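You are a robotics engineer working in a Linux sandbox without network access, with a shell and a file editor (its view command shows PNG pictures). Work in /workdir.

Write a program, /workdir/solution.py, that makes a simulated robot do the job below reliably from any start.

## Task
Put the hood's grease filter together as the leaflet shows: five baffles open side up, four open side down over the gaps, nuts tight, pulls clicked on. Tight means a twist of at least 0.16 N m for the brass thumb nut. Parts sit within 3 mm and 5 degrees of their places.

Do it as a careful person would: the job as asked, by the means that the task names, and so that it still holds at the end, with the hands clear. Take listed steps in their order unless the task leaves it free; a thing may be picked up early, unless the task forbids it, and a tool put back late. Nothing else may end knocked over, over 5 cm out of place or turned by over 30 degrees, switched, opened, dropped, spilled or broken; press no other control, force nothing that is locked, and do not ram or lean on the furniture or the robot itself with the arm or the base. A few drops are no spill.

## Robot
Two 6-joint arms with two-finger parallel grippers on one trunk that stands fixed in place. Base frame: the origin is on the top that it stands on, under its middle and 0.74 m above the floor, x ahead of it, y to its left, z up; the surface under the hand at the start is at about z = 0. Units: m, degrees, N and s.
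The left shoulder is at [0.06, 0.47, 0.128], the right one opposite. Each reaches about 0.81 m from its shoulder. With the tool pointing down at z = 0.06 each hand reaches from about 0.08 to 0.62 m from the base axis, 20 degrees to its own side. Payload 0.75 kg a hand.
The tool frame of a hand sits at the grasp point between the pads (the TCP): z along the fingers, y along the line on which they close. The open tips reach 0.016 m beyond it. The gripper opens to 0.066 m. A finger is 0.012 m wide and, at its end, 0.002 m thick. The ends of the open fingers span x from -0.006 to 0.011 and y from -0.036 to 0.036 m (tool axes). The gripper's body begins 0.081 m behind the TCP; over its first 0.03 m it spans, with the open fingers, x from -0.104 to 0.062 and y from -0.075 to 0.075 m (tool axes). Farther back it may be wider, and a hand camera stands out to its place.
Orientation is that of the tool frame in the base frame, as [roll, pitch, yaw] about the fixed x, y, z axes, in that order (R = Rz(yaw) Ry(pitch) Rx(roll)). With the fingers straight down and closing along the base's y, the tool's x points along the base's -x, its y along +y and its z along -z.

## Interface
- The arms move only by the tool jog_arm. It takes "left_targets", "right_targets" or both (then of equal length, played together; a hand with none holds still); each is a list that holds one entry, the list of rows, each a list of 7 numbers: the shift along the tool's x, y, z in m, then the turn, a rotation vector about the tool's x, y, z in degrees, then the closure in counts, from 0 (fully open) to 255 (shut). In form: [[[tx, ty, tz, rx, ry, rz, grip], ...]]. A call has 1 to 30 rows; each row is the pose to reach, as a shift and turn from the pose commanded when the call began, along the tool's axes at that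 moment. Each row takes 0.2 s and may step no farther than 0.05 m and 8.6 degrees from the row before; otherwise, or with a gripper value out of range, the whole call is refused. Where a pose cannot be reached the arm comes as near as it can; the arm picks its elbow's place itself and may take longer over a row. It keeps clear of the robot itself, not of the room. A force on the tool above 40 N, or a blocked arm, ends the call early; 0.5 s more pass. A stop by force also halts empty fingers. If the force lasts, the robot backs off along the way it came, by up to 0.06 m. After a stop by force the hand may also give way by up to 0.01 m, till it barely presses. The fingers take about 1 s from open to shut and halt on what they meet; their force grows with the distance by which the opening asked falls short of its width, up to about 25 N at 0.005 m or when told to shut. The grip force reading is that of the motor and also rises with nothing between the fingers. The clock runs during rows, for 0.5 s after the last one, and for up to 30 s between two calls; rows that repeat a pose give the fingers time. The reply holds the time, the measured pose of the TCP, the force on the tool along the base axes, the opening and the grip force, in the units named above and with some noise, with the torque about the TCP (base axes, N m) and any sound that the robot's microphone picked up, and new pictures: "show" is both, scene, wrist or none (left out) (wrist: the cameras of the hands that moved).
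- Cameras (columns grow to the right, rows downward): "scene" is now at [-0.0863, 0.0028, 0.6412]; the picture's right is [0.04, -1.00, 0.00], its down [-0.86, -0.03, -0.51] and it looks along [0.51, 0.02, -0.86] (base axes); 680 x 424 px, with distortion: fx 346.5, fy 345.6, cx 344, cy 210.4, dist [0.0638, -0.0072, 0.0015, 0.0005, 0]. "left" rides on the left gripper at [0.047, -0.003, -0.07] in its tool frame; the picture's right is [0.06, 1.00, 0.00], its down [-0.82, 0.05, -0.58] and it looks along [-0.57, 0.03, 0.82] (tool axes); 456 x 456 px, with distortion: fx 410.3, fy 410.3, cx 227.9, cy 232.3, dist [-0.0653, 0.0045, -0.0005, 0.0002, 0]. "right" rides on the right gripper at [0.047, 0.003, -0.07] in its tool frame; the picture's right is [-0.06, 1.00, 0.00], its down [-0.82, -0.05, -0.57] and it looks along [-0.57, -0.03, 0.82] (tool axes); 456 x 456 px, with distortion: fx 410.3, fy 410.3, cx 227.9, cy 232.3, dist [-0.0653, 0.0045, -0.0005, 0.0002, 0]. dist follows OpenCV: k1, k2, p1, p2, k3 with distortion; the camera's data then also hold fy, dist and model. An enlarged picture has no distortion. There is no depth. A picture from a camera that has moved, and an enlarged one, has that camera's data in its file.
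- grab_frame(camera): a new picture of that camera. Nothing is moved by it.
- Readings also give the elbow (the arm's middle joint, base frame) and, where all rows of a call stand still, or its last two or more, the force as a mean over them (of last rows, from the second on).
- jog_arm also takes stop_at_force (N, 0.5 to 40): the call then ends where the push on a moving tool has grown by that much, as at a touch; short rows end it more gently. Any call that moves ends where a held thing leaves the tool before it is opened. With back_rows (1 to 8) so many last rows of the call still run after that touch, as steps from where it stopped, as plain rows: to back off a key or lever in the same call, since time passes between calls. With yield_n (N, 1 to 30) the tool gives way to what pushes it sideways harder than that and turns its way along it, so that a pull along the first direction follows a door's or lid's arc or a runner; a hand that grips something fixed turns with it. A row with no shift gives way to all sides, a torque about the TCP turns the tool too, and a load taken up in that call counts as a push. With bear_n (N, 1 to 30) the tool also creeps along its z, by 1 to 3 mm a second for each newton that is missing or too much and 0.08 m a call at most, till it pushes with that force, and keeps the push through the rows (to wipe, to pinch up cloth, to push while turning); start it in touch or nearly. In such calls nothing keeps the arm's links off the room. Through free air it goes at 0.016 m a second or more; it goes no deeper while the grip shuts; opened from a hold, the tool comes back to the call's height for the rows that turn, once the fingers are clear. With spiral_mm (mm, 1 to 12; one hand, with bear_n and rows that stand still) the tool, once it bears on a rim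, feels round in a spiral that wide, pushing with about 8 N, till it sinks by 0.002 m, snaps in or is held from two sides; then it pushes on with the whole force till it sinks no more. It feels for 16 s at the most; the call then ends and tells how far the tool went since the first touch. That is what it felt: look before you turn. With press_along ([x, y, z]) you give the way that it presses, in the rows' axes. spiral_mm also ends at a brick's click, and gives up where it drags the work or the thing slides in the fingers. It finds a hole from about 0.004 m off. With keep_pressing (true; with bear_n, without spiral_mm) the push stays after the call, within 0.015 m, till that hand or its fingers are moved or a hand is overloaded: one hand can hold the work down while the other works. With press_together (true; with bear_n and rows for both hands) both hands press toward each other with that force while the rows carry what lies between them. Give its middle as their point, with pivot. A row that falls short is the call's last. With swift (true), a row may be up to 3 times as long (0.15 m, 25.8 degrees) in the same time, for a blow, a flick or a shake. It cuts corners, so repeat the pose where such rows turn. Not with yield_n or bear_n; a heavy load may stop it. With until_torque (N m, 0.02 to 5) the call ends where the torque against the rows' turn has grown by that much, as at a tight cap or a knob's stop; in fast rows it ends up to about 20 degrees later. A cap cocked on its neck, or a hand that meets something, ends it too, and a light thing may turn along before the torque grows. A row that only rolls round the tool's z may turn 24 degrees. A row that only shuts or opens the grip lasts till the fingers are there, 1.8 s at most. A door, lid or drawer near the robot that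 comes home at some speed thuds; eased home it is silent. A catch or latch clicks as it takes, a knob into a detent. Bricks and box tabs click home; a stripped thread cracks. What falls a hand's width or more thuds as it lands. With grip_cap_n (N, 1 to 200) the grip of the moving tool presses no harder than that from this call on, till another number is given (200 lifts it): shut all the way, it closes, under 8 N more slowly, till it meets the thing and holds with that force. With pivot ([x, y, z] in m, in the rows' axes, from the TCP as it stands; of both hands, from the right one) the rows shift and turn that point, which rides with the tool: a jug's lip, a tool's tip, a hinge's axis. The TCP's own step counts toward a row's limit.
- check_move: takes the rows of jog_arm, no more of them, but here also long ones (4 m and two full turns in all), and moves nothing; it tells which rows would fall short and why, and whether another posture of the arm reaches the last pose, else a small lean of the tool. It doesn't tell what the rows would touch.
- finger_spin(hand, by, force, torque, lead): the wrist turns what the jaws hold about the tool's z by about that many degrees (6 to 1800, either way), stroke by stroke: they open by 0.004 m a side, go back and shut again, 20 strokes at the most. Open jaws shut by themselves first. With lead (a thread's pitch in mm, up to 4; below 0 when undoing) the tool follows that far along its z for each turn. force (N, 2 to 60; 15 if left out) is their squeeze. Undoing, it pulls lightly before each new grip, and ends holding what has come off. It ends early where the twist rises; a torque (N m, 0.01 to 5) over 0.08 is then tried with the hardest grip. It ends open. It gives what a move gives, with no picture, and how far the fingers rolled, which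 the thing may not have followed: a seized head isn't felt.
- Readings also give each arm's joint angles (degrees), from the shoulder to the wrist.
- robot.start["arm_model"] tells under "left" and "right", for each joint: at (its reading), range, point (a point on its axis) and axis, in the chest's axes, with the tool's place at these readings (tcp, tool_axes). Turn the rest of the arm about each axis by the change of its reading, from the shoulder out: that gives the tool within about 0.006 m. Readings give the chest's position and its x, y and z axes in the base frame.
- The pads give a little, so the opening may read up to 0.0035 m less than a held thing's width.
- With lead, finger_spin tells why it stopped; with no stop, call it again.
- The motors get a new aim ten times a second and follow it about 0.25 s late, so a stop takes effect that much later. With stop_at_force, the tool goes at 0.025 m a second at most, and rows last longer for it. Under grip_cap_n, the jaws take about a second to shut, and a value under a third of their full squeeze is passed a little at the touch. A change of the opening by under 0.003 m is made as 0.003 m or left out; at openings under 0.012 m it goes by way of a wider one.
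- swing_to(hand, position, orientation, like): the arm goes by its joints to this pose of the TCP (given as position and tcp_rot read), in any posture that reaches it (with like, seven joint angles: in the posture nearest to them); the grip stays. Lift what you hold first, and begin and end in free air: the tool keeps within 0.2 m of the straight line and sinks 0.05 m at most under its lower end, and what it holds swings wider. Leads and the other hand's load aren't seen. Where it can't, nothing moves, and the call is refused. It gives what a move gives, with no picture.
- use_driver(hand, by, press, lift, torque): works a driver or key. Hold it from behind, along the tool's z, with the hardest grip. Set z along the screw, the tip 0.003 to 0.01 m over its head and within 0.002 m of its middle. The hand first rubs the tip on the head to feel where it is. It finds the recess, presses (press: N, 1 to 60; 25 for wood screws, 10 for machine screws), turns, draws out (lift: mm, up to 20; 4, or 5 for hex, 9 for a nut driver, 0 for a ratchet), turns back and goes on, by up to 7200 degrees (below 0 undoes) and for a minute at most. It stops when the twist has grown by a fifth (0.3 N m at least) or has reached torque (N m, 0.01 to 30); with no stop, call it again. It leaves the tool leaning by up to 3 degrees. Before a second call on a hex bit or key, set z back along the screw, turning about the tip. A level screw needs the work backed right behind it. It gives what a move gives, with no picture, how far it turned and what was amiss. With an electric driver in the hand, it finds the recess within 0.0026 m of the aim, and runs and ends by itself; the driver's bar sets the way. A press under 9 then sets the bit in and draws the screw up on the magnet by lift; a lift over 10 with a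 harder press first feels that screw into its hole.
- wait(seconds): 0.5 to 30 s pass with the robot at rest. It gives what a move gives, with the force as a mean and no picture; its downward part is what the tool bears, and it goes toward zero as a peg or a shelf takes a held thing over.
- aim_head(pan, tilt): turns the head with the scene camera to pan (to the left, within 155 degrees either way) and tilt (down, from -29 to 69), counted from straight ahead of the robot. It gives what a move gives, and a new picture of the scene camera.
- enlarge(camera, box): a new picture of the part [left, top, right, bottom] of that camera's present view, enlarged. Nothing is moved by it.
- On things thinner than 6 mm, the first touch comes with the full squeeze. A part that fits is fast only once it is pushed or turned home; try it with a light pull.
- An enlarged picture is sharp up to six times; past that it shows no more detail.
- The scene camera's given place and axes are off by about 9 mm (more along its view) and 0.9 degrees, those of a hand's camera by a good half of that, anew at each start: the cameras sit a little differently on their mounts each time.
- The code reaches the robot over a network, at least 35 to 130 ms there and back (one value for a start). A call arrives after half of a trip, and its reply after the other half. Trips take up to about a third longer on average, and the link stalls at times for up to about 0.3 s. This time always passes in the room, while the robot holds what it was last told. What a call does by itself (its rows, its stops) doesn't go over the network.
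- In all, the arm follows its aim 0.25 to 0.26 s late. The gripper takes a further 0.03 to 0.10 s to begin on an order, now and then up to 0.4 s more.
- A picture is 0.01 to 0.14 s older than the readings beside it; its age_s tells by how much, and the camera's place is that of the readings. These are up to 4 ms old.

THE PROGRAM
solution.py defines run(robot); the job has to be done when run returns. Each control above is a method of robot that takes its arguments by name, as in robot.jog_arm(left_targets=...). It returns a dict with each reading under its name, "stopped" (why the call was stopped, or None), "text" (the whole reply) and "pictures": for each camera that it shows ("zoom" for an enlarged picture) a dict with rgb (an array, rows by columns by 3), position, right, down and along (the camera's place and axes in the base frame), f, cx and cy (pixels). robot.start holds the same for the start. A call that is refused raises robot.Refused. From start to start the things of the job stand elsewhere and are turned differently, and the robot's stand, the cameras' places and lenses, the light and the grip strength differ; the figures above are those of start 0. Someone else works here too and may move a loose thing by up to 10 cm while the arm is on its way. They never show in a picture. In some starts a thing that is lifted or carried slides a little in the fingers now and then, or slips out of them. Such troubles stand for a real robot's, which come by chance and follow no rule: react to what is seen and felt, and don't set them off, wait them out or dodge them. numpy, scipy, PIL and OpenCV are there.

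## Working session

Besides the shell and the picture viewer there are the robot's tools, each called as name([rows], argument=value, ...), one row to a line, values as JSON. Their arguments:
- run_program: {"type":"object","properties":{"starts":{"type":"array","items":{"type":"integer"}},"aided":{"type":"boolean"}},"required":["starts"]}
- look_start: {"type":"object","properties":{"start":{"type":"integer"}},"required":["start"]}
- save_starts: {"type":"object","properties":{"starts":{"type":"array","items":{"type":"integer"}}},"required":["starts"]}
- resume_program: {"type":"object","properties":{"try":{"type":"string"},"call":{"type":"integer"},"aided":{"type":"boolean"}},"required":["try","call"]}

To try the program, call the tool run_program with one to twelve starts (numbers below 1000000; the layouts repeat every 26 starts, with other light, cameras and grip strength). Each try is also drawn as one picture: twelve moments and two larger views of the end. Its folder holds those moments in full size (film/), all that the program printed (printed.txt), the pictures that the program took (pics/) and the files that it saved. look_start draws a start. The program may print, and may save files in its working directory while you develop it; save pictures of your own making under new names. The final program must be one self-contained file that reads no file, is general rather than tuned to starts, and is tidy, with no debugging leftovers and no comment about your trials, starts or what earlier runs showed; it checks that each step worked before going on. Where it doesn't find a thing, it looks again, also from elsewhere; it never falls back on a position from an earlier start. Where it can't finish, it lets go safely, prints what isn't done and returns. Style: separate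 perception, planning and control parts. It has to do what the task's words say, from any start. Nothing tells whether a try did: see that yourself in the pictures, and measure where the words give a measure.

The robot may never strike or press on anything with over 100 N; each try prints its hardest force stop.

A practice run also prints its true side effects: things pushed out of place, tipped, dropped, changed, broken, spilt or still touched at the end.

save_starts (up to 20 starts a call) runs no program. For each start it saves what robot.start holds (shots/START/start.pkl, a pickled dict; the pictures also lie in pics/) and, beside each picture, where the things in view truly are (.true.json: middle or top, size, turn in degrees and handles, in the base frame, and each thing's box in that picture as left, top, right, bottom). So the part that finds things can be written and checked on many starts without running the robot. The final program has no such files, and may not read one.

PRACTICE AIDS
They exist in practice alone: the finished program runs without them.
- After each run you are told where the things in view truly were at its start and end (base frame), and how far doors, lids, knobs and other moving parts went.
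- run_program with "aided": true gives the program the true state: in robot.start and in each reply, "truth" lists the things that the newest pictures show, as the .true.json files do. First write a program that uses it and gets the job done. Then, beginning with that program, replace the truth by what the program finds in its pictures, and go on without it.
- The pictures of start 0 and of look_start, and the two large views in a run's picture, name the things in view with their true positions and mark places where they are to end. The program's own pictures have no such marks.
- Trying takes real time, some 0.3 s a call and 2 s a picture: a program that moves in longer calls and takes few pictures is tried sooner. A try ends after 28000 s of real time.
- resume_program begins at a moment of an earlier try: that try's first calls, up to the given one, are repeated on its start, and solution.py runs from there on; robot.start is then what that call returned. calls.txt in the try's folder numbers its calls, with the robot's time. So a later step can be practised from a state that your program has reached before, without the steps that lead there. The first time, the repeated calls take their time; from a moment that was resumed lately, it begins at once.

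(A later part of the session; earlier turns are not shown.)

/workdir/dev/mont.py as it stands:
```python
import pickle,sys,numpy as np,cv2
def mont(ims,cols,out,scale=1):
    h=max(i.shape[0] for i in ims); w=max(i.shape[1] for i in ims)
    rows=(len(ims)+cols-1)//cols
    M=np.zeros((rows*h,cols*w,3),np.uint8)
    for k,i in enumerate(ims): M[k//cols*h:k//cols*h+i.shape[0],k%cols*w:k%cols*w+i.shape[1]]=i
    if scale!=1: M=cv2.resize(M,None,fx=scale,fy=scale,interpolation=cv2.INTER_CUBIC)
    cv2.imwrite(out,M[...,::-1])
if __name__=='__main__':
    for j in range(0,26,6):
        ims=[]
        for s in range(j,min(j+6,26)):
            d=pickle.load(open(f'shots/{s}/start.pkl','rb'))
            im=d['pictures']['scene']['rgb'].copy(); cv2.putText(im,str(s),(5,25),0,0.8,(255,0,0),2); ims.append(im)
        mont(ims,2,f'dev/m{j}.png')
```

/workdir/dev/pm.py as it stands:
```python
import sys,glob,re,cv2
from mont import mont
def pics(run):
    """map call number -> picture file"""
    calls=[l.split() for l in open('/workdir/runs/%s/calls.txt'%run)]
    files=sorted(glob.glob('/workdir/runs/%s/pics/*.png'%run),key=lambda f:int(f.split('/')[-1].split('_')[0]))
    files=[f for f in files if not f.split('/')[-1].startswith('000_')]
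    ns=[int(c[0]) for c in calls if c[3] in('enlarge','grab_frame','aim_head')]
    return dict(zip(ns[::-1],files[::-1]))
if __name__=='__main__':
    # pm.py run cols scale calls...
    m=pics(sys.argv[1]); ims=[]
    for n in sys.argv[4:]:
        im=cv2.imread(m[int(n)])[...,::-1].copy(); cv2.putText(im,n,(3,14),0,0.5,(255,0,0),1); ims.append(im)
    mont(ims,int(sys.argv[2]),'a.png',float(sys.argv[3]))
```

```bash
cd /workdir; cat src/b_models.py
```

```text
# ======================================================================================
# Models of the parts and of the robot
# ======================================================================================

def frame_solids():
    """The frame, with its origin on the table under its middle and x along the baffles."""
    for s in (1, -1):
        yield box((s * 106.7, s * 136), (-144, 144), (0, 28))
        yield box((-106.7, 106.7), (s * 126.2, s * 144), (0, 28))
        yield box((s * 89, s * 106.7), (-126.2, 126.2), (0, 4))
        yield lathe([(3, 28), (3, 38)], 0, s * 135, 16)
        for y in (-100, 100):
            yield lathe([(3, 28), (3, 49)], s * 121, y, 16)
        for k in range(-4, 5):
            y, foot = 24 * k, 21.7 if k % 2 else 4
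            yield np.vstack([box((s * 99, s * 106.7), (y - 2.75, y + 2.75), (foot, 25)),
                             box((s * 100.5, s * 106.7), (y - 1.2, y + 1.2), (28.1,))])
            if k % 2:
                yield box((s * 91, s * 106.7), (y - 5.8, y + 5.8), (4, foot))


def baffle_solids():
    """A baffle with its open side up: two walls and a web with a notch in each end."""
    yield box((-97.3, 97.3), (-3.3, 3.3), (-7, -6))
    for s in (1, -1):
        yield box((-105, 105), (s * 15, s * 16), (-7, 7))
        yield box((-105, 105), (s * 3.3, s * 15), (-7, -6))


FRAME = Shape(frame_solids())
BAFFLE = Shape(baffle_solids())
BAR = Shape([box((-144, 144), (-18, 18), (-3, 3))],
            holes=[(x, 0, 3 * face, 3.35, face) for x in (-100, 100) for face in (1, -1)])
NUT = Shape([lathe([(12.7, -3.2), (12.7, 5.5), (11.75, 6.5)]), lathe([(8, -6.5), (8, -3.2)])],
            holes=[(0, 0, 6.5, 3.2, 1), (0, 0, -6.5, 3.2, -1)])
PULL = Shape([lathe([(12.3, 1), (12.3, 9.5), (10, 12.3), (7, 13.6), (3, 14)]), lathe([(5.7, -3), (5.7, 1)]),
              lathe([(7.8, -14), (7.8, -8), (5.7, -3)])])
LEAFLET = Shape([[(x, y, z) for y in (-210, 210) for x, z in ((0, 0), (102, 279), (104, 0))]], step=6)
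BACKDROP = Shape([[(x, y, z) for y in (-222, 222) for x, z in ((-10, 0), (95, 290), (170, 290), (170, 0))],
                  box((165, 400), (-900, 900), (0, 900))], step=300)
MAT = Shape([box((-152, 152), (-149, 149), (0, 9))], step=4)
BAR_RESTS = Shape([box((x - 7, x + 7), (-23, 23), (-12, -3)) for x in (-60, 60)], step=50)

HOUSING, CAMERA_MOUNT = box((-32, 32), (-75, 75), (-115, -81)), box((32, 62), (-15, 15), (-110, -58))
GRIPPER = Shape([HOUSING, CAMERA_MOUNT, box((-104, -32), (-25, 25), (-111, -81)),
                 box((-126, -32), (-25, 25), (-150, -111)), box((-35, 35), (-35, 35), (-235, -115))], step=12)
LINK = Shape([box((-32, 32), (-28, 28), (0, 300))], step=30)
ARM_BASE = Shape([lathe([(115, 0), (115, 22)], sides=12), lathe([(75, 0), (75, 170)], sides=12),
                  box((-205, 0), (-70, 70), (0, 70))], step=100)
HEAD_POLE = Shape([lathe([(55, 0), (55, 700)], sides=12)], step=300)
FINGER_TIP = 18 * MM
FINGER_MIDDLE = 4 * MM
PINCH = np.array([FINGER_MIDDLE, 0, FINGER_TIP - 6 * MM])
FULL_OPENING = 66 * MM


@functools.cache
def fingers(opening_mm):
    sections = ((18, (-1.3, 9.2), (0, 1.5)), (-50, (-25.5, 25), (6.8, 25)), (-81, (-25.5, 28), (10, 34)))
    return Shape([[(x, s * (opening_mm / 2 + y), z) for z, xs, ys in sections for x in xs for y in ys]
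                  for s in (1, -1)], step=8)


@functools.cache
def finger_faces(opening_mm):
    """The outlines of the fingers' inner faces, which the hand's own camera sees."""
    corners = ((-1.3, -0.1, 16), (9.2, -0.1, 16), (20.3, 7, -50), (-25.5, 6.7, -50))
    return Shape([[(x, s * (opening_mm / 2 + y), z) for x, y, z in corners] for s in (1, -1)])


@functools.cache
def hand_probes(opening_mm):
    """Points all over the fingers and the gripper; those near the fingertips lie closer together."""
    fine = fingers(opening_mm).skin(4 * MM)
    return np.vstack([fine[fine[:, 2] > -28 * MM], fingers(opening_mm).skin(20 * MM), GRIPPER.skin(25 * MM)])


HAND_CORNERS = np.vstack([HOUSING * MM, CAMERA_MOUNT * MM, fingers(40).corners])


class Kind:
    """A sort of thing: its shape, the turns that leave it unchanged, how it can lie, and how it can be held.

    A grip is the tool's pose in the part's axes; the fingers close along the part's y, over `width`.
    `ends` are the points by which a misfit is measured, and `outlines` the rectangles that it shows from above.
    """

    def __init__(self, name, count, shape, symmetries, rests, ends, outlines=(), width=0.0, mass=0.0, grips=()):
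        self.name, self.count, self.shape, self.width, self.mass = name, count, shape, width * MM, mass
        self.symmetries, self.rests, self.grips = np.array(symmetries), rests, np.array(grips)
        self.ends, self.outlines = np.array(ends) * MM, np.array(outlines) * MM
        self.is_round, self.is_long = not outlines, bool(outlines and mass)

    def resting(self, rest, x, y, level, yaw=0.0):
        """The pose in which it lies in this way on a level surface."""
        return flat(x, y, level - carry(rest, self.shape.corners)[:, 2].min(), yaw) @ rest


def grip_at(x, z, depth, approach_deg):
    """The grip whose fingertips reach `depth` beyond a point of the part (mm), coming from that far off its z."""
    return (shift(x * MM, 0, z * MM) @ turn(Y, math.pi + approach_deg * DEG)
            @ shift(-FINGER_MIDDLE, 0, depth * MM - FINGER_TIP))


def both_ends(x):
    return [(-x, 0, 0), (x, 0, 0)]


UPRIGHT, INVERTED = np.eye(4), turn(X, math.pi)
SPINS = [turn(Z, k * 15 * DEG) for k in range(24)]
HALF_TURNS = SPINS[::12]
LEANS, ALL_ROUND = range(-30, 31, 10), np.arange(-180, 180, 7.5)

FRAMES = Kind("frame", 1, FRAME, [UPRIGHT], [UPRIGHT], both_ends(121), [(272, 288), (213.4, 252.4)], width=36.5,
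              grips=[flat(-117.7 * MM, y * MM, 0, yaw * DEG) @ grip_at(0, 23, 6, lean)
                     for y in (-48, 0, 48) for yaw in (90, -90) for lean in LEANS])
MATS = Kind("mat", 2, MAT, HALF_TURNS, [UPRIGHT], both_ends(150), [(304, 298)])
LEAFLETS = Kind("leaflet", 1, LEAFLET, [UPRIGHT], [UPRIGHT], both_ends(50), [(104, 420)])
BAFFLES = Kind("baffle", 9, BAFFLE, HALF_TURNS, [UPRIGHT, INVERTED], both_ends(105), [(210, 32)], width=32, mass=0.05,
               grips=[grip_at(x, 0, 5, side + lean) for side in (0, 180) for x in range(-75, 76, 15) for lean in LEANS])
BARS = Kind("clamp bar", 2, BAR, HALF_TURNS + [s @ INVERTED for s in HALF_TURNS], [UPRIGHT], both_ends(100),
            [(288, 36)], width=36, mass=0.15, grips=[grip_at(x, 0, 4.5, lean) for x in (-36, 0, 36) for lean in LEANS])
NUTS = Kind("thumb nut", 4, NUT, SPINS, [UPRIGHT, INVERTED] + [s @ turn(Y, 55 * DEG) for s in SPINS[::3]],
            [(0, 0, -6.5)], width=25, mass=0.03, grips=[grip_at(0, 0.5, 5, approach) for approach in ALL_ROUND])
PULLS = Kind("pull", 2, PULL, SPINS, [UPRIGHT, INVERTED] + [s @ turn(Y, 90 * DEG) for s in SPINS[::3]],
             [(0, 0, -14)], width=24, mass=0.01, grips=[grip_at(0, 5, 7, approach) for approach in ALL_ROUND])
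KINDS = (FRAMES, LEAFLETS, BARS, MATS, BAFFLES, NUTS, PULLS)


class Seat:
    """A part's place in the frame.

    Merely laid on, the part rests `proud` above it. From `entry` above that, it may meet the frame on its way down.
    If it stays more than `caught` too high, it has come to rest on something else.
    """

    def __init__(self, name, kind, place_mm, rotation, entry_mm, caught_mm, proud_mm=0.0):
        self.name, self.kind = name, kind
        self.entry, self.caught, self.proud = entry_mm * MM, caught_mm * MM, proud_mm * MM
        self.place = pose(np.array(place_mm) * MM, rotation)
        self.thing, self.done, self.turns = None, False, 0.0

    def above(self, height):
        """The part's pose in the frame's axes, this far above where it rests when laid on."""
        return shift(z=self.proud + height) @ self.place

    def admits(self, aside, above):
        """Whether a part that is this far off lies in the seat."""
        return aside < max(self.caught, 4 * MM) and above < self.caught

    def take(self, thing):
        """Notes that a part lies in the seat. That is all, unless it has to be fastened."""
        self.thing, self.done = thing, not self.proud


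def leaflet_steps():
    """The seats of each step of the leaflet, in its order."""
    return [[Seat("lower baffle", BAFFLES, (0, y, 11), UPRIGHT, 24, 9) for y in range(-96, 97, 48)],
            [Seat("upper baffle", BAFFLES, (0, y, 17), INVERTED, 19, 3.5) for y in range(-72, 73, 48)],
            [Seat("clamp bar", BARS, (x, 0, 31), turn(Z, 90 * DEG), 21, 4.5) for x in (-121, 121)],
            [Seat("thumb nut", NUTS, (x, y, 40.5), UPRIGHT, 8.5, 4, 6.5) for x in (-121, 121) for y in (-100, 100)],
            [Seat("pull", PULLS, (0, y, 42), UPRIGHT, 9, 4, 1) for y in (-135, 135)]]


class Linkage:
    """An arm's geometry. Its joints are waist, shoulder, elbow, forearm roll, wrist pitch and wrist roll."""

    UPPER_ARM, FOREARM, HAND = 0.3059, 0.3, 0.2
    WAIST_INWARD, WAIST_OUTWARD = 75.5 * DEG, 63.5 * DEG
    STRAIGHTEST, WELL_BENT = 16 * DEG, 34 * DEG

    def __init__(self, shoulder):
        self.shoulder = np.asarray(shoulder, float)
        self.outward = math.copysign(1, shoulder[1])
        waist = sorted([self.outward * self.WAIST_OUTWARD, -self.outward * self.WAIST_INWARD])
        self.lowest = np.r_[waist[0], -88 * DEG, self.STRAIGHTEST, np.radians([-170, 14, -172])]
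        self.highest = np.r_[waist[1], np.radians([78, 162, 170, 122, 172])]

    def links(self, joints):
        """Poses of the upper arm at the shoulder, the forearm at the elbow, and the tool."""
        waist, shoulder, elbow, twist, pitch, roll = joints
        upper = rot(Z * waist) @ rot(Y * shoulder)
        fore = upper @ rot(Y * elbow)
        hand = fore @ rot(Z * twist) @ rot(Y * pitch) @ rot(Z * roll)
        middle = self.shoulder + self.UPPER_ARM * upper[:, 2]
        return (pose(self.shoulder, upper), pose(middle, fore),
                pose(middle + self.FOREARM * fore[:, 2] + self.HAND * hand[:, 2], hand))

    def tool(self, joints):
        return self.links(joints)[2]

    def solve(self, tool):
        """Joint angles, elbow up, for a tool pose or a stack of them; the elbow is straight if it is too far."""
        x, y, z = np.moveaxis(tool[..., :3, 3] - self.HAND * tool[..., :3, 2] - self.shoulder, -1, 0)
        a, b = self.UPPER_ARM, self.FOREARM
        waist = np.arctan2(y, x)
        elbow = np.arccos(np.clip((x * x + y * y + z * z - a * a - b * b) / (2 * a * b), -1, 1))
        shoulder = np.arctan2(np.hypot(x, y), z) - np.arctan2(b * np.sin(elbow), a + b * np.cos(elbow))
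        outward = np.stack([np.cos(waist), np.sin(waist), 0 * waist], axis=-1)
        c, s = np.cos(shoulder + elbow)[..., None], np.sin(shoulder + elbow)[..., None]
        m = np.stack([c * outward - s * Z, np.cross(Z, outward), s * outward + c * Z], axis=-2) @ tool[..., :3, :3]
        return np.stack([waist, shoulder, elbow, np.arctan2(m[..., 1, 2], m[..., 0, 2]),
                         np.arccos(np.clip(m[..., 2, 2], -1, 1)), np.arctan2(m[..., 2, 1], -m[..., 2, 0])], axis=-1)

    def leeway(self, joints):
        """How far each joint is from the nearer end of its range."""
        return np.minimum(joints - self.lowest, self.highest - joints)

    def weight_torques(self, joints, load):
        """What the arm's own weight and a load at the fingers (kg) ask of each joint, in N m."""
        upper, fore, tool = self.links(joints)
        elbow, tip = fore[:3, 3], tool[:3, 3]
        wrist = tip - self.HAND * tool[:3, 2]
        masses = [(0.8, (self.shoulder + elbow) / 2), (0.9, (elbow + wrist) / 2), (0.9, (wrist + tip) / 2), (load, tip)]
        pitch_axis = fore[:3, :3] @ rot(Z * joints[3]) @ Y
        axes = [(self.shoulder, upper[:3, 1], 0), (elbow, upper[:3, 1], 1), (wrist, fore[:3, 2], 2), (wrist, pitch_axis, 2)]
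        torques = [sum(9.81 * mass * np.cross(Z, centre - point) @ axis for mass, centre in masses[first:])
                   for point, axis, first in axes]
        return np.r_[0.0, torques, 0.0]
```

```bash
cd /workdir; cat src/e_eyes.py; cat src/c_fit.py
```

```text
# ======================================================================================
# Perception: the bench and the things on it
# ======================================================================================

class Thing(Body):
    """The frame, a part, a mat or the leaflet. Its parent is the hand that holds it or the frame that it sits in."""

    def __init__(self, belief, kind):
        super().__init__(belief, None, np.eye(4), spread(0, 0))
        self.kind, self.shape = kind, kind.shape
        self.found, self.pinned, self.setbacks = False, False, 0

    def set_loose(self, place, deviations):
        """Starts afresh from a pose in the room; the doubt is along its heading, across it and upward."""
        self.put(None, place, spread(0, 0))
        self.belief.loosen(self.block, deviations, place[:3, :3].T @ rot(Z * heading(place)))

    def misfit(self, target):
        """How far its ends are from those at a target pose: the most sideways, and the highest."""
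        misses = carry(self.pose(), self.kind.ends) - carry(target, self.kind.ends)
        return float(np.hypot(misses[:, 0], misses[:, 1]).max()), float(misses[:, 2].max())


class Relief:
    """The height of whatever stands on the table, as a grid."""

    CELL = 1.5 * MM
    CORNER, SIZE = np.array([-0.24, -0.9]), np.array([760, 1200])

    def __init__(self, solids):
        self.tight = np.zeros(self.SIZE, np.float32)
        for shape, place in solids:
            for planes, corners in shape.solids:
                normals = planes[:, :3] @ place[:3, :3].T
                self._add(normals, planes[:, 3] - normals @ place[:3, 3], carry(place, corners))
        self.roomy = cv2.dilate(self.tight, np.ones((5, 5)))

    def _cells(self, points):
        return ((points[..., :2] - self.CORNER) / self.CELL + 0.5).astype(int).clip(0, self.SIZE - 1)

    def _add(self, normals, offsets, corners):
        low, high = self._cells(corners.min(axis=0) - self.CELL), self._cells(corners.max(axis=0) + self.CELL) + 1
        xs, ys = (self.CORNER[k] + self.CELL * np.arange(low[k], high[k]) for k in (0, 1))
        offsets = offsets - 0.6 * self.CELL * np.hypot(normals[:, 0], normals[:, 1])
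        room = -(xs[:, None, None] * normals[:, 0] + ys[:, None] * normals[:, 1] + offsets)
        up = normals[:, 2] > 1e-4
        top = (room[..., up] / normals[up, 2]).min(axis=2)
        inside = (room[..., ~up] >= top[..., None] * normals[~up, 2]).all(axis=2)
        window = self.tight[low[0]:high[0], low[1]:high[1]]
        np.maximum(window, np.where(inside, np.minimum(top, corners[:, 2].max()), 0), out=window)

    def under(self, points, roomy=False):
        """The heights at these points; `roomy` counts in what stands a few millimetres beside them."""
        cells = self._cells(points)
        return (self.roomy if roomy else self.tight)[cells[..., 0], cells[..., 1]]

    def headroom(self, points, roomy=False):
        """How far the lowest of each set of points stays above it."""
        return (points[..., 2] - self.under(points, roomy)).min(axis=-1)


class Bench:
    """Everything that is known about the robot's arms and what stands around them."""

    def __init__(self, start):
        self.belief = Belief()
        self.hands = {side: Hand(self.belief, side, start) for side in SIDES}
        self.things = [Thing(self.belief, kind) for kind in KINDS for _ in range(kind.count)]
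        self.frame, self.leaflet = self.things[:2]
        self.fixtures = [(HEAD_POLE, np.eye(4))]
        self.fixtures += [(ARM_BASE, shift(*hand.linkage.shoulder[:2])) for hand in self.hands.values()]

    def found(self):
        return [thing for thing in self.things if thing.found]

    def missing(self, kind):
        return [thing for thing in self.things if thing.kind is kind and not thing.found]

    def loose(self, kind):
        return [thing for thing in self.found() if thing.kind is kind and thing.parent is None]

    def held(self, side):
        return next((thing for thing in self.found() if thing.parent is self.hands[side]), None)

    def relief(self, without=()):
        """The relief of all that is not held. The leaflet counts with a margin and with the wall behind it."""
        standing = [thing for thing in self.found() if thing not in without and not isinstance(thing.parent, Hand)]
        return Relief(self.fixtures + [(BACKDROP if thing is self.leaflet else thing.shape, thing.pose())
                                       for thing in standing])


class Eyes:
    """Takes pictures and corrects the belief by them."""

    PINNED = 0.7

    def __init__(self, link, bench):
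        self.link, self.bench, self.belief, self.hands = link, bench, bench.belief, bench.hands
        self.wide = View(link.reply["pictures"]["scene"])
        self.head = Body(self.belief, None, self.wide.reported, spread((4.5, 4.5, 8), 0.6))
        for side, hand in self.hands.items():
            hand.read_view(View(link.reply["pictures"][side]))

    def from_hand(self, side):
        hand = self.hands[side]
        view = View(self.link.call("grab_frame", camera=side)["pictures"][side])
        hand.read_view(view)
        view.camera = hand.camera
        return view

    def aim_head(self, point):
        x, y, z = point - self.head.pose()[:3, 3]
        pan, tilt = math.atan2(point[1], point[0] + 0.12) / DEG, math.atan2(-z, math.hypot(x, y)) / DEG
        self.wide = View(self.link.call("aim_head", pan=pan, tilt=min(tilt, 68.0))["pictures"]["scene"])
        self.head.nominal = self.wide.reported

    def from_head(self, points, border=0.02):
        """An enlarged picture of the head's camera that holds these points."""
        if not self.wide.contains(self.wide.project(carry(inv(self.head.pose()), points)), 15).all():
            self.aim_head(points.mean(axis=0))
        local = carry(inv(self.head.pose()), points)
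        pixels = self.wide.project(local)
        half = np.ptp(pixels, axis=0) / 2 + border * self.wide.focal / local[:, 2].mean()
        half = np.clip((half / self.wide.size).max(), 1 / 12, 0.45) * self.wide.size
        middle = np.clip((pixels.min(axis=0) + pixels.max(axis=0)) / 2, half, self.wide.size - half)
        corners = np.r_[middle - half, middle + half].round().astype(int).tolist()
        view = View(self.link.call("enlarge", camera="scene", box=corners)["pictures"]["zoom"])
        self.head.nominal, view.camera = view.reported, self.head
        return view

    def blockers(self, view, thing, state=None):
        """The (shape, pose, margin) of whatever may hide a thing in a picture."""
        others = [other for other in self.bench.found() if thing not in (other, other.parent) and other.kind is not MATS]
        found = [(other.shape, other.pose(state), -0.12 * MM) for other in others]
        for hand in self.hands.values():
            solids = hand.solids(hand.joints, state)
            found.append((*solids[0], 1.5 * MM))
            if view.camera is not hand.camera:
                found += [(*solid, 5 * MM) for solid in solids[1:]]
        return found

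    def fit(self, view, thing, doubt=np.zeros(6), slip=0.0):
        """Fits a thing to a picture, together with the parts that sit in it.

        For this fit alone, the thing is supposed to have slipped along its length and to be in more doubt.
        """
        before = thing.nominal, self.belief.covariance.copy()
        thing.slip(slip)
        thing.loosen(doubt)
        shape = thing.shape.joined([(part.shape, part.local()) for part in self.bench.found() if part.parent is thing])
        fit = self.belief.fit(view, view.camera, thing, shape, functools.partial(self.blockers, view, thing))
        fit.supposed, fit.doubt = (thing.nominal, self.belief.covariance), doubt
        thing.nominal, self.belief.covariance = before
        return fit

    def pin(self, view, thing, fit):
        """The fit of a long part whose ends don't show where they should, made anew wherever along it they do."""
        if not thing.kind.is_long or fit.pinned > 0.8 or fit.support < 0.35:
            return fit
        other = self.fit(view, thing, fit.doubt + spread((1.5, 0, 0), 0), fit.best_slide())
        other.merit -= 5 * thing.pinned
        return other if other.pinned > self.PINNED and other.merit > fit.merit else fit

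    def learn(self, thing, fit):
        thing.nominal, self.belief.covariance = fit.supposed
        self.belief.accept(fit)
        thing.pinned = thing.pinned or fit.pinned > self.PINNED

    def see(self, view, thing, least=0.55, jump=None):
        """Whether the picture shows the thing about where it is believed to be; if so, the belief learns from it.

        With `jump`, the thing may also have moved by about that much since it was last seen, and a long part
        any way along its length.
        """
        fit = self.fit(view, thing)
        if jump is not None:
            fit = self.pin(view, thing, fit)
            if fit.support < 0.85 and fit.extent > (45 if thing.kind is FRAMES else 0):
                other = self.fit(view, thing, jump * [not thing.kind.is_long, 1, 1, 1, 1, 1])
                if other.merit > fit.merit + 0.8 * math.sqrt(other.extent):
                    fit = self.pin(view, thing, other)
        if fit.support >= least:
            self.learn(thing, fit)
        return fit.support >= least

    def see_fingers(self, view, side):
        """Finds where the hand's camera sits by the outline of the empty fingers."""
        hand = self.hands[side]
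        fit = self.belief.fit(view, hand.camera, hand, finger_faces(round(hand.opening / MM)), lambda state: [])
        if fit.support >= 0.7:
            self.belief.accept(fit)
        return fit.support >= 0.7
# ======================================================================================
# Perception: fitting shapes to pictures
# ======================================================================================

def edge_field(log_picture):
    """Edge strength between 0 and 1 at each pixel, as a vector at twice the angle of the edge's normal."""
    smooth = cv2.GaussianBlur(log_picture, (0, 0), 0.9)
    gx, gy = (cv2.Sobel(smooth, cv2.CV_32F, dx, 1 - dx, scale=0.125) for dx in (1, 0))
    xx, yy, xy = (cv2.GaussianBlur((a * b).mean(axis=2), (0, 0), 0.9) for a, b in ((gx, gx), (gy, gy), (gx, gy)))
    floor = 4 * float(np.median(xx + yy)) + 0.012 ** 2
    return np.dstack([xx - yy, 2 * xy]) / (xx + yy + floor)[..., None]


class View:
    """One picture with its lens and the camera pose that the robot reports for it."""

    def __init__(self, picture):
        self.rgb = np.ascontiguousarray(picture["rgb"])
        self.size = np.array(self.rgb.shape[1::-1])
        self.focal = np.array([picture["f"], picture.get("fy", picture["f"])], float)
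        self.centre = np.array([picture["cx"], picture["cy"]], float) - 0.5
        self.lens = np.array(picture.get("dist", np.zeros(5)), float)
        axes = np.c_[picture["right"], picture["down"], picture["along"]]
        self.reported = pose(picture["position"], Rotation.from_matrix(axes).as_matrix())
        self.log = np.log(self.rgb.astype(np.float32) + 20.0)
        self._maps = {}

    def project(self, points):
        """Pixels of points given in the camera's axes."""
        xy = points[:, :2] / np.maximum(points[:, 2:], 1e-3)
        if self.lens.any():
            k1, k2, p1, p2, _ = self.lens
            x, y = np.clip(xy, -2.0, 2.0).T
            r2 = x * x + y * y
            radial = 1 + k1 * r2 + k2 * r2 * r2
            xy = np.c_[x * radial + 2 * p1 * x * y + p2 * (r2 + 2 * x * x),
                       y * radial + 2 * p2 * x * y + p1 * (r2 + 2 * y * y)]
        return xy * self.focal + self.centre

    def rays(self, pixels):
        """Directions, in the camera's axes, of the given pixels."""
        matrix = np.array([[self.focal[0], 0, self.centre[0]], [0, self.focal[1], self.centre[1]], [0, 0, 1]])
        xy = cv2.undistortPoints(np.asarray(pixels, float).reshape(-1, 1, 2), matrix, self.lens).reshape(-1, 2)
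        return np.c_[xy, np.ones(len(xy))]

    def contains(self, pixels, border=3):
        return ((pixels >= border) & (pixels <= self.size - 1 - border)).all(axis=1)

    def edge_map(self, blur):
        if 0 not in self._maps:
            self._maps[0] = edge_field(self.log)
        if blur not in self._maps:
            self._maps[blur] = cv2.GaussianBlur(self._maps[0], (0, 0), blur)
        return self._maps[blur]

    def edge_profiles(self, pixels, normals, reach):
        """Strength of steps and thin lines across each pixel, at half-pixel offsets along its normal."""
        across = np.arange(-reach - 3, reach + 3.1, 0.5)
        along = np.array([-2.0, -1.0, 0.0, 1.0, 2.0])
        grid = (pixels[:, None, None] + across[None, None, :, None] * normals[:, None, None]
                + along[None, :, None, None] * (normals[:, ::-1] * [-1, 1])[:, None, None])
        grid = grid.reshape(len(pixels), -1, 2).astype(np.float32)
        values = cv2.remap(self.log, grid, None, cv2.INTER_LINEAR, borderMode=cv2.BORDER_REPLICATE)
        values = values.reshape(len(pixels), len(along), -1, 3).mean(axis=1)
        s = np.arange(-3, 3.1, 0.5) / 0.9
        odd, even = s * np.exp(-s * s / 2), (1 - s * s) * np.exp(-s * s / 2)
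        even -= even.mean()
        windows = np.lib.stride_tricks.sliding_window_view(values, len(s), axis=1)
        energy = (windows @ odd) ** 2 + 0.8 * (windows @ even) ** 2
        return across[6:-6], np.sqrt(energy.mean(axis=2)) / odd.clip(0).sum()


class Fit:
    """Lays the edges of a shape on a picture.

    `place` gives the shape's pose in the camera's axes from six unknowns of zero mean and unit deviation, and
    `blockers` gives from them the (shape, pose, margin) of whatever may hide it. `support` is the share of the
    edges that were found, `extent` tells how much of the shape was in sight, and `merit` weighs both for
    comparing fits. `pinned` is the support of the edges that run across the shape's length, if enough of them show.
    """

    MOST_POINTS, BY_CHANCE = 500, 0.38

    def __init__(self, view, shape, place, blockers):
        self.view, self.shape, self.place, self.blockers = view, shape, place, blockers
        self.unknowns, self.information = np.zeros(6), np.zeros((6, 6))
        self.support = self.extent = self.pinned = 0.0
        if self._choose() and self._search() and self._choose():
            for reach in (5, 4, 3, 2, 2, 2):
                self._refine(reach)
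            across = self.weight * (np.abs(shape.tangents[self.chosen, 0]) < 0.7)
            self.pinned = self.found @ across / across.sum() if across.sum() > 5 else 0.0
        self.merit = (self.support - self.BY_CHANCE) * self.extent - 0.7 * float(self.unknowns @ self.unknowns)
        self.expected, self.fitted = place(np.zeros(6)), place(self.unknowns)

    def _in_picture(self, in_camera):
        """The edge points that face the camera and lie in its picture, their pixels and their directions there."""
        shape, view = self.shape, self.view
        index = shape.facing(inv(in_camera)[:3, 3])
        points = carry(in_camera, shape.points[index])
        pixels = view.project(points)
        ahead = view.project(points + MM * shape.tangents[index] @ in_camera[:3, :3].T) - pixels
        good = view.contains(pixels) & (points[:, 2] > 0.02)
        good &= np.linalg.norm(ahead, axis=1) > 0.3 * MM * view.focal[0] / np.maximum(points[:, 2], 0.02)
        return index[good], pixels[good], np.arctan2(ahead[good, 1], ahead[good, 0])

    def _unhidden(self, in_camera, index):
        """Which of these edge points are hidden neither by the shape itself nor by anything else."""
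        points = self.shape.points[index]
        shown = ~self.shape.hides(inv(in_camera)[:3, 3], points)
        for other, placed, margin in self.in_the_way:
            to_other = inv(placed)
            shown[shown] = ~other.hides(to_other[:3, 3], carry(to_other @ in_camera, points[shown]), margin)
        return shown

    def _choose(self):
        """Picks the edge points that should be visible, and tells whether there are enough."""
        in_camera, self.in_the_way = self.place(self.unknowns), self.blockers(self.unknowns)
        index, pixels, angles = self._in_picture(in_camera)
        cells = np.c_[pixels // 5, angles % math.pi // 0.8, self.shape.edge[index]]
        index = index[np.unique(cells, axis=0, return_index=True)[1]]
        index = np.random.default_rng(0).permutation(index)[:3 * self.MOST_POINTS]
        self.chosen = index[self._unhidden(in_camera, index)][:self.MOST_POINTS]
        edges = self.shape.edge[self.chosen]
        self.weight = np.bincount(edges, minlength=1)[edges] ** -0.4
        self.extent = float(self.weight.sum())
        return len(self.chosen) >= 6

    def best_slide(self):
        """How far along its length from the expected pose the shape matches the picture best."""
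        weights, scores = np.bincount(self.shape.edge)[self.shape.edge] ** -0.4, []
        for coarse in np.arange(-64, 65, 8) * MM:
            in_camera = self.fitted @ shift(coarse)
            index, _, angles = self._in_picture(in_camera)
            shown = self._unhidden(in_camera, index)
            index, angles = index[shown], angles[shown]
            for fine in np.arange(-4, 4, 0.5) * MM if len(index) else ():
                pixels = self.view.project(carry(in_camera @ shift(fine), self.shape.points[index]))
                field = cv2.remap(self.view.edge_map(1.0), pixels[None].astype(np.float32), None, cv2.INTER_LINEAR)[0]
                strength = -field[:, 0] * np.cos(2 * angles) - field[:, 1] * np.sin(2 * angles)
                score = weights[index] @ ((strength - 0.3) * self.view.contains(pixels))
                scores.append((score - abs(coarse + fine) / (30 * MM), coarse + fine))
        return max(scores, default=(0, 0))[1] + (inv(self.expected) @ self.fitted)[0, 3]

    def pixels(self, unknowns, ahead=0.0):
        points = self.shape.points[self.chosen] + ahead * self.shape.tangents[self.chosen]
        return self.view.project(carry(self.place(unknowns), points))

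    def _linearise(self):
        """Pixels of the chosen points, their edge normals, and how the pixels move with the unknowns."""
        pixels = self.pixels(self.unknowns)
        along = self.pixels(self.unknowns, 0.1 * MM) - pixels
        normals = along[:, ::-1] * [-1, 1] / (np.linalg.norm(along, axis=1, keepdims=True) + 1e-12)
        slopes = np.stack([self.pixels(self.unknowns + step) - pixels for step in np.eye(6) * 0.01], axis=2) / 0.01
        return pixels, normals, slopes

    def _search(self, tries=1200):
        """Coarse to fine random search for the place where most edge points meet edges of their direction."""
        random = np.random.default_rng(1)
        pixels, normals, slopes = self._linearise()
        nx, ny = normals.T
        direction = (np.c_[nx * nx - ny * ny, 2 * nx * ny] * self.weight[:, None] / self.extent).astype(np.float32)
        slopes = slopes.reshape(-1, 6)
        gains, modes = np.linalg.eigh(2 * slopes.T @ slopes / len(slopes))
        gains = np.sqrt(gains.clip(1e-9))

        def scores(steps, blur):
            grid = (pixels.ravel() + steps @ slopes.T).astype(np.float32).reshape(len(steps), -1, 2)
            found = cv2.remap(self.view.edge_map(blur), grid, None, cv2.INTER_LINEAR).reshape(len(steps), -1)
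            return found @ direction.ravel() * max(1.0, blur / 2) - 0.004 * (steps ** 2).sum(axis=1)

        steps = np.vstack([np.zeros(6), random.normal(size=(2 * tries, 6))])
        for blur in [b for b in (14, 9, 6, 4, 4, 2.5, 2.5) if b < 0.45 * gains.max()] + [1.5, 1.5, 1.0]:
            best = steps[np.argsort(-scores(steps, blur))[:tries // 20]]
            parents = best[(len(best) * random.random(tries) ** 2).astype(int)]
            scale = np.minimum(0.6, blur / gains) * random.uniform(0.2, 1.1, (tries, 1))
            steps = np.vstack([best, parents + (random.normal(size=parents.shape) * scale) @ modes.T])
        self.unknowns = steps[np.argmax(scores(steps, 1.0))]
        return True

    def _refine(self, reach):
        """One robust least-squares step towards the nearest strong edges."""
        pixels, normals, slopes = self._linearise()
        offsets, strength = self.view.edge_profiles(pixels, normals, reach + 1)
        middle = strength[:, 1:-1]
        peak = (middle >= strength[:, :-2]) & (middle > strength[:, 2:])
        merit = peak * middle / (middle + 0.08) * np.exp(-0.5 * (offsets[1:-1] / (0.7 * reach)) ** 2)
        row, best = np.arange(len(pixels)), merit.argmax(axis=1)
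        before, at, after = (strength[row, best + k] for k in range(3))
        misses = offsets[best + 1] + 0.25 * ((before - after) / (before - 2 * at + after - 1e-9)).clip(-1, 1)
        weights = self.weight * peak[row, best] * at ** 2 / (at ** 2 + 0.045 ** 2) * self.view.contains(pixels, 1)
        self.found = weights * (np.abs(misses) < 1.6) / self.weight
        self.support = float(self.found @ self.weight / self.extent)
        rows, step = np.einsum("ni,nik->nk", normals, slopes), np.zeros(6)
        for _ in range(4):
            robust = weights / (1 + ((misses - rows @ step) / (0.45 * reach)) ** 2) / 1.3 ** 2
            self.information = rows.T @ (rows * robust[:, None])
            step = np.linalg.solve(self.information + np.eye(6), rows.T @ (robust * misses) - self.unknowns)
        self.unknowns = self.unknowns + step
```

```bash
cd /workdir; for r in 60 61 63 64 65 66 69 71 77; do grep -B7 "SETBACK the lower baffle doesn't lie" runs/033_start$r/log.txt | grep -E "ok|NO|misfit|TRUTH" | grep -v frame\ 0 | sed -E 's/ +/ /g; s/\[ /[/g; s/ \]/]/g; s/frame err \[[^]]*\] foot.top err \[[^]]*\] //' | sed "s/^/$r /" | cut -c1-130; done | head -90
```

```text
60 [110 170s] ok w baffle 0.64/p0.61 ext 86 u 1.3 [0.3 0.5 0.3 0. -0.2 0.1] of 0.64/21 0.65/17 0.67/25 (#0)
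60 [110 170s] ok H baffle 0.85/p0.88 ext 76 u 0.9 [-1.1 0.1 -0. 0.1 -0.1 -0.1] of 0.88/26 0.85/30 0.91/30 (#1)
60 [110 170s] misfit 9.7 0.7 [9.7 0.5 0.3 0.1 -0.2 0.]
60 [110 170s] TRUTH baffle err [9.7 -0.5 0.3] true rel [0. 1. 11.] yaw -91.0 -91.0 tilt 0
60 [156 234s] ok w baffle 0.71/p0.68 ext 89 u 1.7 [0.7 0.3 0.3 -0.1 -0.3 0.] of 0.71/27 0.71/18 0.75/31 (#0)
60 [156 234s] ok H baffle 0.73/p0.83 ext 86 u 0.7 [-0.3 0.1 -0. 0. -0. -0.1] of 0.71/17 0.73/25 0.71/21 (#1)
60 [156 234s] misfit 9.9 0.9 [9.9 0.4 0.3 -0.1 -0.3 -0.]
60 [156 234s] TRUTH baffle err [9.6 -0.6 0.3] true rel [0. -47. 11.] yaw 89.0 -91.0 tilt 0
60 [216 315s] ok w baffle 0.75/p0.70 ext 91 u 0.7 [0.2 0. 0.3 -0. -0.1 0.1] of 0.75/33 0.74/27 0.73/31 (#0)
60 [216 315s] ok H baffle 0.89/p0.86 ext 86 u 1.0 [0.3 0.5 2.9 -2.9 -1.2 0.2] of 0.85/26 0.80/27 0.94/34 0.89/38 (#3)
60 [216 315s] misfit 9.0 5.5 [9. 0.4 3.2 -3. -1.3 0.3]
60 [216 315s] TRUTH baffle err [10.4 0.4 3.2] true rel [-2. -96. 11.] yaw 90.0 -91.0 tilt 0
60 [250 363s] ok w baffle 0.72/p0.77 ext 82 u 1.2 [0.5 0.2 0.2 -0.1 -0.2 0.] of 0.72/27 0.72/22 0.75/29 (#0)
60 [250 363s] ok H baffle 0.73/p0.80 ext 91 u 0.7 [-0.1 0.2 -0. 0. -0. -0.1] of 0.73/21 0.73/26 0.79/27 (#1)
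60 [250 363s] misfit 9.9 0.5 [9.9 0.3 0.2 -0.1 -0.2 -0.1]
60 [250 363s] TRUTH baffle err [9.7 0.3 0.2] true rel [0. -48. 11.] yaw 89.0 -90.0 tilt 0
61 [170 248s] ok w baffle 0.77/p0.79 ext 81 u 0.9 [0.2 0.5 -0.1 -0. -0. -0.1] of 0.77/31 0.77/26 0.80/34 (#0)
61 [170 248s] ok H baffle 0.91/p0.90 ext 57 u 1.0 [-0.2 -0.1 0. -0. -0. -0.1] of 0.98/16 0.91/24 (#1)
61 [170 248s] misfit 9.6 0.1 [9.6 -0.4 -0. 0. 0. -0.2]
61 [170 248s] TRUTH baffle err [9.4 -0.4 -0.1] true rel [1. 96. 11.] yaw 89.0 -90.0 tilt 0
63 [137 194s] ok w baffle 0.75/p0.72 ext 87 u 1.6 [0.7 -0.2 0.4 0. -0.2 -0.] of 0.75/31 0.77/22 0.72/29 (#0)
63 [137 194s] ok H baffle 0.88/p0.87 ext 85 u 0.8 [0.4 0.1 -0. 0. 0. -0.1] of 0.88/26 0.88/37 (#1)
63 [137 194s] misfit 10.0 0.8 [10. -0.2 0.4 0. -0.2 -0.1]
63 [137 194s] TRUTH baffle err [8.5 -0.2 0.4] true rel [1. -48. 11.] yaw -90.0 -90.0 tilt 0
64 [142 196s] ok w baffle 0.73/p0.86 ext 87 u 1.7 [0.5 0.6 0.4 -0. -0.2 -0.1] of 0.73/29 0.71/28 (#0)
64 [142 196s] ok H baffle 0.90/p0.86 ext 84 u 1.4 [0.7 -0.2 0. 0. 0. 0.1] of 0.88/25 0.90/38 (#1)
64 [142 196s] misfit 10.7 0.7 [10.7 0.5 0.4 -0. -0.2 0.]
64 [142 196s] TRUTH baffle err [10.4 0.4 0.4] true rel [1. -48. 11.] yaw -89.0 -89.0 tilt 0
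64 [282 390s] ok w baffle 0.72/p0.68 ext 85 u 1.4 [0.2 -0.8 0.3 0. -0.1 0.1] of 0.72/28 0.72/22 0.72/28 (#0)
64 [282 390s] ok H baffle 0.88/p0.82 ext 81 u 0.5 [-0.4 -0. 0. -0.1 -0. 0.] of 0.90/31 0.88/35 (#1)
64 [282 390s] misfit 9.8 0.5 [9.7 -0.5 0.3 -0.1 -0.1 0.]
64 [282 390s] TRUTH baffle err [10.3 0.5 0.2] true rel [1. -97. 11.] yaw -89.0 -89.0 tilt 0
65 [145 193s] ok w baffle 0.75/p0.79 ext 91 u 0.8 [0.1 0.2 0.1 -0.1 -0.1 0.1] of 0.75/33 0.77/30 0.83/40 (#0)
65 [145 193s] ok H baffle 0.74/p0.87 ext 79 u 1.1 [1. 0.2 -0. -0. 0. -0.1] of 0.69/17 0.74/22 0.85/26 (#1)
65 [145 193s] misfit 10.6 0.2 [10.6 0.3 0.1 -0.2 -0.1 0.]
65 [145 193s] TRUTH baffle err [11.6 0.3 0.1] true rel [-1. 0. 11.] yaw -91.0 -91.0 tilt 0
65 [171 228s] ok w baffle 0.77/p0.78 ext 85 u 1.7 [0.7 0.4 0.3 0. -0.3 0.1] of 0.77/31 0.80/23 0.71/28 (#0)
65 [171 228s] ok H baffle 0.90/p0.83 ext 86 u 1.0 [-0.4 0.9 4.4 -2.4 -1.4 -0.] of 0.81/25 0.80/19 0.94/33 0.90/39 (#3)
65 [171 228s] misfit 9.3 7.8 [9.2 1.2 4.7 -2.4 -1.6 0.1]
65 [171 228s] TRUTH baffle err [8.7 1.2 4.7] true rel [0. -48. 11.] yaw -91.0 -91.0 tilt 0
66 [131 195s] ok w baffle 0.69/p0.65 ext 92 u 2.1 [0.9 -0.6 0.5 -0. -0.3 0.] of 0.69/25 0.69/18 0.69/28 (#0)
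66 [131 195s] ok H baffle 0.83/p0.84 ext 76 u 1.0 [-1.4 -0. -0. 0.1 -0.1 0.] of 0.82/25 0.83/29 0.92/31 (#1)
66 [131 195s] misfit 9.9 1.1 [9.9 -0.5 0.5 0.1 -0.3 0.]
66 [131 195s] TRUTH baffle err [8.9 0.5 0.5] true rel [1. -1. 11.] yaw -90.0 -90.0 tilt 0
66 [162 237s] ok w baffle 0.70/p0.71 ext 90 u 1.9 [0.7 -0.3 0.5 -0.1 -0.3 -0.] of 0.70/26 0.67/14 0.73/30 (#0)
66 [162 237s] ok H baffle 0.87/p0.88 ext 74 u 0.6 [-0.8 0. 0. 0. -0. -0.] of 0.94/29 0.87/32 (#1)
66 [162 237s] misfit 9.3 1.1 [9.3 -0.3 0.5 -0. -0.3 -0.1]
66 [162 237s] TRUTH baffle err [8.3 0.7 0.5] true rel [1. -49. 11.] yaw -90.0 -90.0 tilt 0
66 [195 284s] ok w baffle 0.69/p0.67 ext 88 u 1.9 [0.7 -0.7 0.4 0. -0.2 0.1] of 0.69/25 0.68/20 0.68/26 (#0)
66 [195 284s] ok H baffle 0.76/p0.73 ext 71 u 0.4 [0.3 0.1 0. 0.1 0. 0.] of 0.80/18 0.76/22 0.89/24 (#1)
66 [195 284s] misfit 9.3 0.8 [9.2 0.5 0.4 -0.1 0.2 0.1]
66 [195 284s] TRUTH baffle err [10.1 -0.5 0.3] true rel [-1. -95. 11.] yaw 90.0 -90.0 tilt 0
69 [108 166s] ok w baffle 0.74/p0.77 ext 91 u 1.7 [0.6 0.3 0.4 -0. -0.3 -0.] of 0.74/31 0.73/19 0.74/32 (#0)
69 [108 166s] ok H baffle 0.90/p0.89 ext 82 u 1.5 [-0.1 -0.3 -0. -0. -0. 0.1] of 0.94/27 0.90/36 (#1)
69 [108 166s] misfit 10.0 0.9 [10. 0.1 0.4 -0. -0.3 0.1]
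69 [108 166s] TRUTH baffle err [9. 0.2 0.4] true rel [2. -48. 11.] yaw -89.0 -89.0 tilt 0
69 [249 357s] ok w baffle 0.77/p0.85 ext 83 u 1.3 [0.3 -0.5 0.3 -0.1 -0.2 0.1] of 0.77/31 0.76/31 (#0)
69 [249 357s] ok H baffle 0.93/p0.93 ext 81 u 1.0 [-1.2 0.1 -0.1 -0.1 -0.1 -0.1] of 0.92/32 0.93/39 (#1)
69 [249 357s] misfit 10.1 0.7 [10.1 -0.2 0.2 -0.2 -0.2 0.]
69 [249 357s] TRUTH baffle err [9.8 -0.2 0.2] true rel [2. -96. 11.] yaw -89.0 -89.0 tilt 0
71 [186 271s] ok w baffle 0.72/p0.83 ext 86 u 0.7 [0. -0.3 0.1 0. -0. -0.1] of 0.72/29 0.74/31 (#0)
71 [186 271s] ok H baffle 0.84/p0.77 ext 68 u 2.1 [-0.1 -0.3 14.5 -0.8 -2.9 -0.3] of 0.81/16 0.78/13 0.84/28 0.84/11 (#2)
71 [186 271s] misfit 1.4 20.0 [0.1 0.7 14.6 0.8 3. -0.4]
71 [186 271s] TRUTH baffle err [-1.2 -0.3 14.5] true rel [1. -95. 11.] yaw 90.0 -90.0 tilt 0
71 [233 340s] ok w baffle 0.69/p0.64 ext 86 u 1.7 [0.6 -0.7 0.3 -0. -0.2 0.1] of 0.69/25 0.70/21 0.72/29 (#0)
71 [233 340s] ok H baffle 0.88/p0.79 ext 83 u 0.4 [-0. 0. 0. 0.1 -0. -0.] of 0.94/31 0.88/36 (#1)
71 [233 340s] misfit 11.0 0.6 [11. -0.6 0.3 0.1 -0.2 0.]
71 [233 340s] TRUTH baffle err [10.9 -0.6 0.3] true rel [0. -48. 11.] yaw -90.0 -90.0 tilt 0
77 [137 182s] ok w baffle 0.76/p0.77 ext 84 u 1.6 [0.5 -0.7 0.2 -0.1 -0.2 -0.] of 0.76/30 0.75/24 0.76/32 (#0)
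77 [137 182s] ok H baffle 0.86/p0.75 ext 73 u 0.8 [-0.3 -0.2 0. -0. -0. 0.] of 0.90/30 0.86/30 (#1)
77 [137 182s] misfit 11.7 0.7 [11.7 -0.4 0.3 -0.1 -0.2 -0.]
77 [137 182s] TRUTH baffle err [12.1 0.6 0.2] true rel [1. -49. 11.] yaw -89.0 -89.0 tilt 0
77 [164 217s] ok w baffle 0.77/p0.80 ext 87 u 1.5 [0.4 0.6 0.4 -0.1 -0.2 -0.1] of 0.77/33 0.76/28 0.79/35 (#0)
77 [164 217s] ok H baffle 0.89/p0.82 ext 76 u 0.6 [-0.9 0. -0. -0. -0.1 -0.] of 0.94/30 0.89/33 (#1)
77 [164 217s] misfit 11.0 0.7 [11. 0.9 0.3 -0.1 -0.2 -0.1]
77 [164 217s] TRUTH baffle err [11. -0.1 0.2] true rel [3. -95. 11.] yaw -88.0 -89.0 tilt 0
77 [201 274s] ok w baffle 0.74/p0.68 ext 83 u 1.8 [0.7 -0.4 0.4 -0.1 -0.3 -0.] of 0.74/28 0.74/20 0.77/31 (#0)
77 [201 274s] ok H baffle 0.89/p0.73 ext 78 u 1.0 [-0.8 -0.2 0. 0. -0. 0.1] of 0.95/33 0.89/34 (#1)
77 [201 274s] misfit 11.3 1.0 [11.3 -0.2 0.4 -0.1 -0.3 0.]
77 [201 274s] TRUTH baffle err [10.8 -0.2 0.3] true rel [2. -48. 11.] yaw -89.0 -89.0 tilt 0
```

```bash
cd /workdir; cat dev/replay.py; cat dev/crop.py; ls runs/033_start69/pics | sed -n '55,70p'; python3 -c "
import cv2,numpy as np,glob
a=cv2.imread('runs/033_start69/fits/0108H.jpg'); f=sorted(glob.glob('runs/033_start69/pics/108*png')); print(f)
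b=cv2.imread(f[0]) if f else a
cv2.imwrite('a.png',cv2.resize(np.hstack([a[:,150:530],b[:,150:530]]),None,fx=2,fy=2,interpolation=cv2.INTER_CUBIC))"
```

```text
"""offline replay of stored pictures against checkpoints"""
import json,re,os,glob
from pm import pics as _pics
def picture(run,call,_c={}):
    if run not in _c: _c[run]=_pics(run)
    f=_c[run][call]; d=json.load(open(f[:-4]+'.json')); d['rgb']=cv2.imread(f)[...,::-1]
    d['name']=f[:-4].split('_')[-1]
    return d
def view_of(job,run,call):
    d=picture(run,call); v=View(d)
    if d['name'] in SIDES:
        h=job.bench.hands[d['name']]; h._move_to(h.linkage.solve(v.reported@inv(h.camera.nominal))); v.camera=h.camera; v.side=d['name']
    else:
        job.eyes.head.nominal=v.reported; v.camera=job.eyes.head; v.side=None
    return v
def cks(run): return sorted(int(f[-8:-4]) for f in glob.glob('/workdir/runs/%s/ck/*.pkl'%run))
def loglines(run):
    out=[]
    for l in open('/workdir/runs/%s/log.txt'%run):
        m=re.match(r'\[(\d+) \d+s\] (.*)',l)
        if m: out.append((int(m.group(1)),re.sub(' +',' ',m.group(2).strip())))
    return out
def nums(s): return np.array([float(x) for x in re.findall(r'-?\d+\.?\d*',s)])
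import sys,cv2,numpy as np
from pm import pics
from mont import mont
# crop.py run scale x0 y0 x1 y1 calls...   raw and overlay side by side
run,k=sys.argv[1],float(sys.argv[2]); x0,y0,x1,y1=map(int,sys.argv[3:7]); m=pics(run); ims=[]
import os
for n in sys.argv[7:]:
    for f in (m[int(n)],next((p for p in ('/workdir/runs/%s/fits/%04d%s.jpg'%(run,int(n),h) for h in ('','H')) if os.path.exists(p)),m[int(n)])):
        im=cv2.resize(cv2.imread(f)[y0:y1,x0:x1,::-1],None,fx=k,fy=k,interpolation=cv2.INTER_CUBIC).copy(); cv2.putText(im,n,(3,14),0,0.5,(255,0,0),1); ims.append(im)
mont(ims,2 if (x1-x0)*k>400 else 4,'/workdir/a.png',1.0)
052_zoom.json
052_zoom.png
053_zoom.json
053_zoom.png
055_scene.json
055_scene.png
056_zoom.json
056_zoom.png
057_zoom.json
057_zoom.png
059_scene.json
059_scene.png
060_zoom.json
060_zoom.png
061_zoom.json
061_zoom.png
[]
```

```bash
cd /workdir/dev; python3 crop.py 033_start69 1.2 100 0 580 424 107 108
```

```text
(no output)
```

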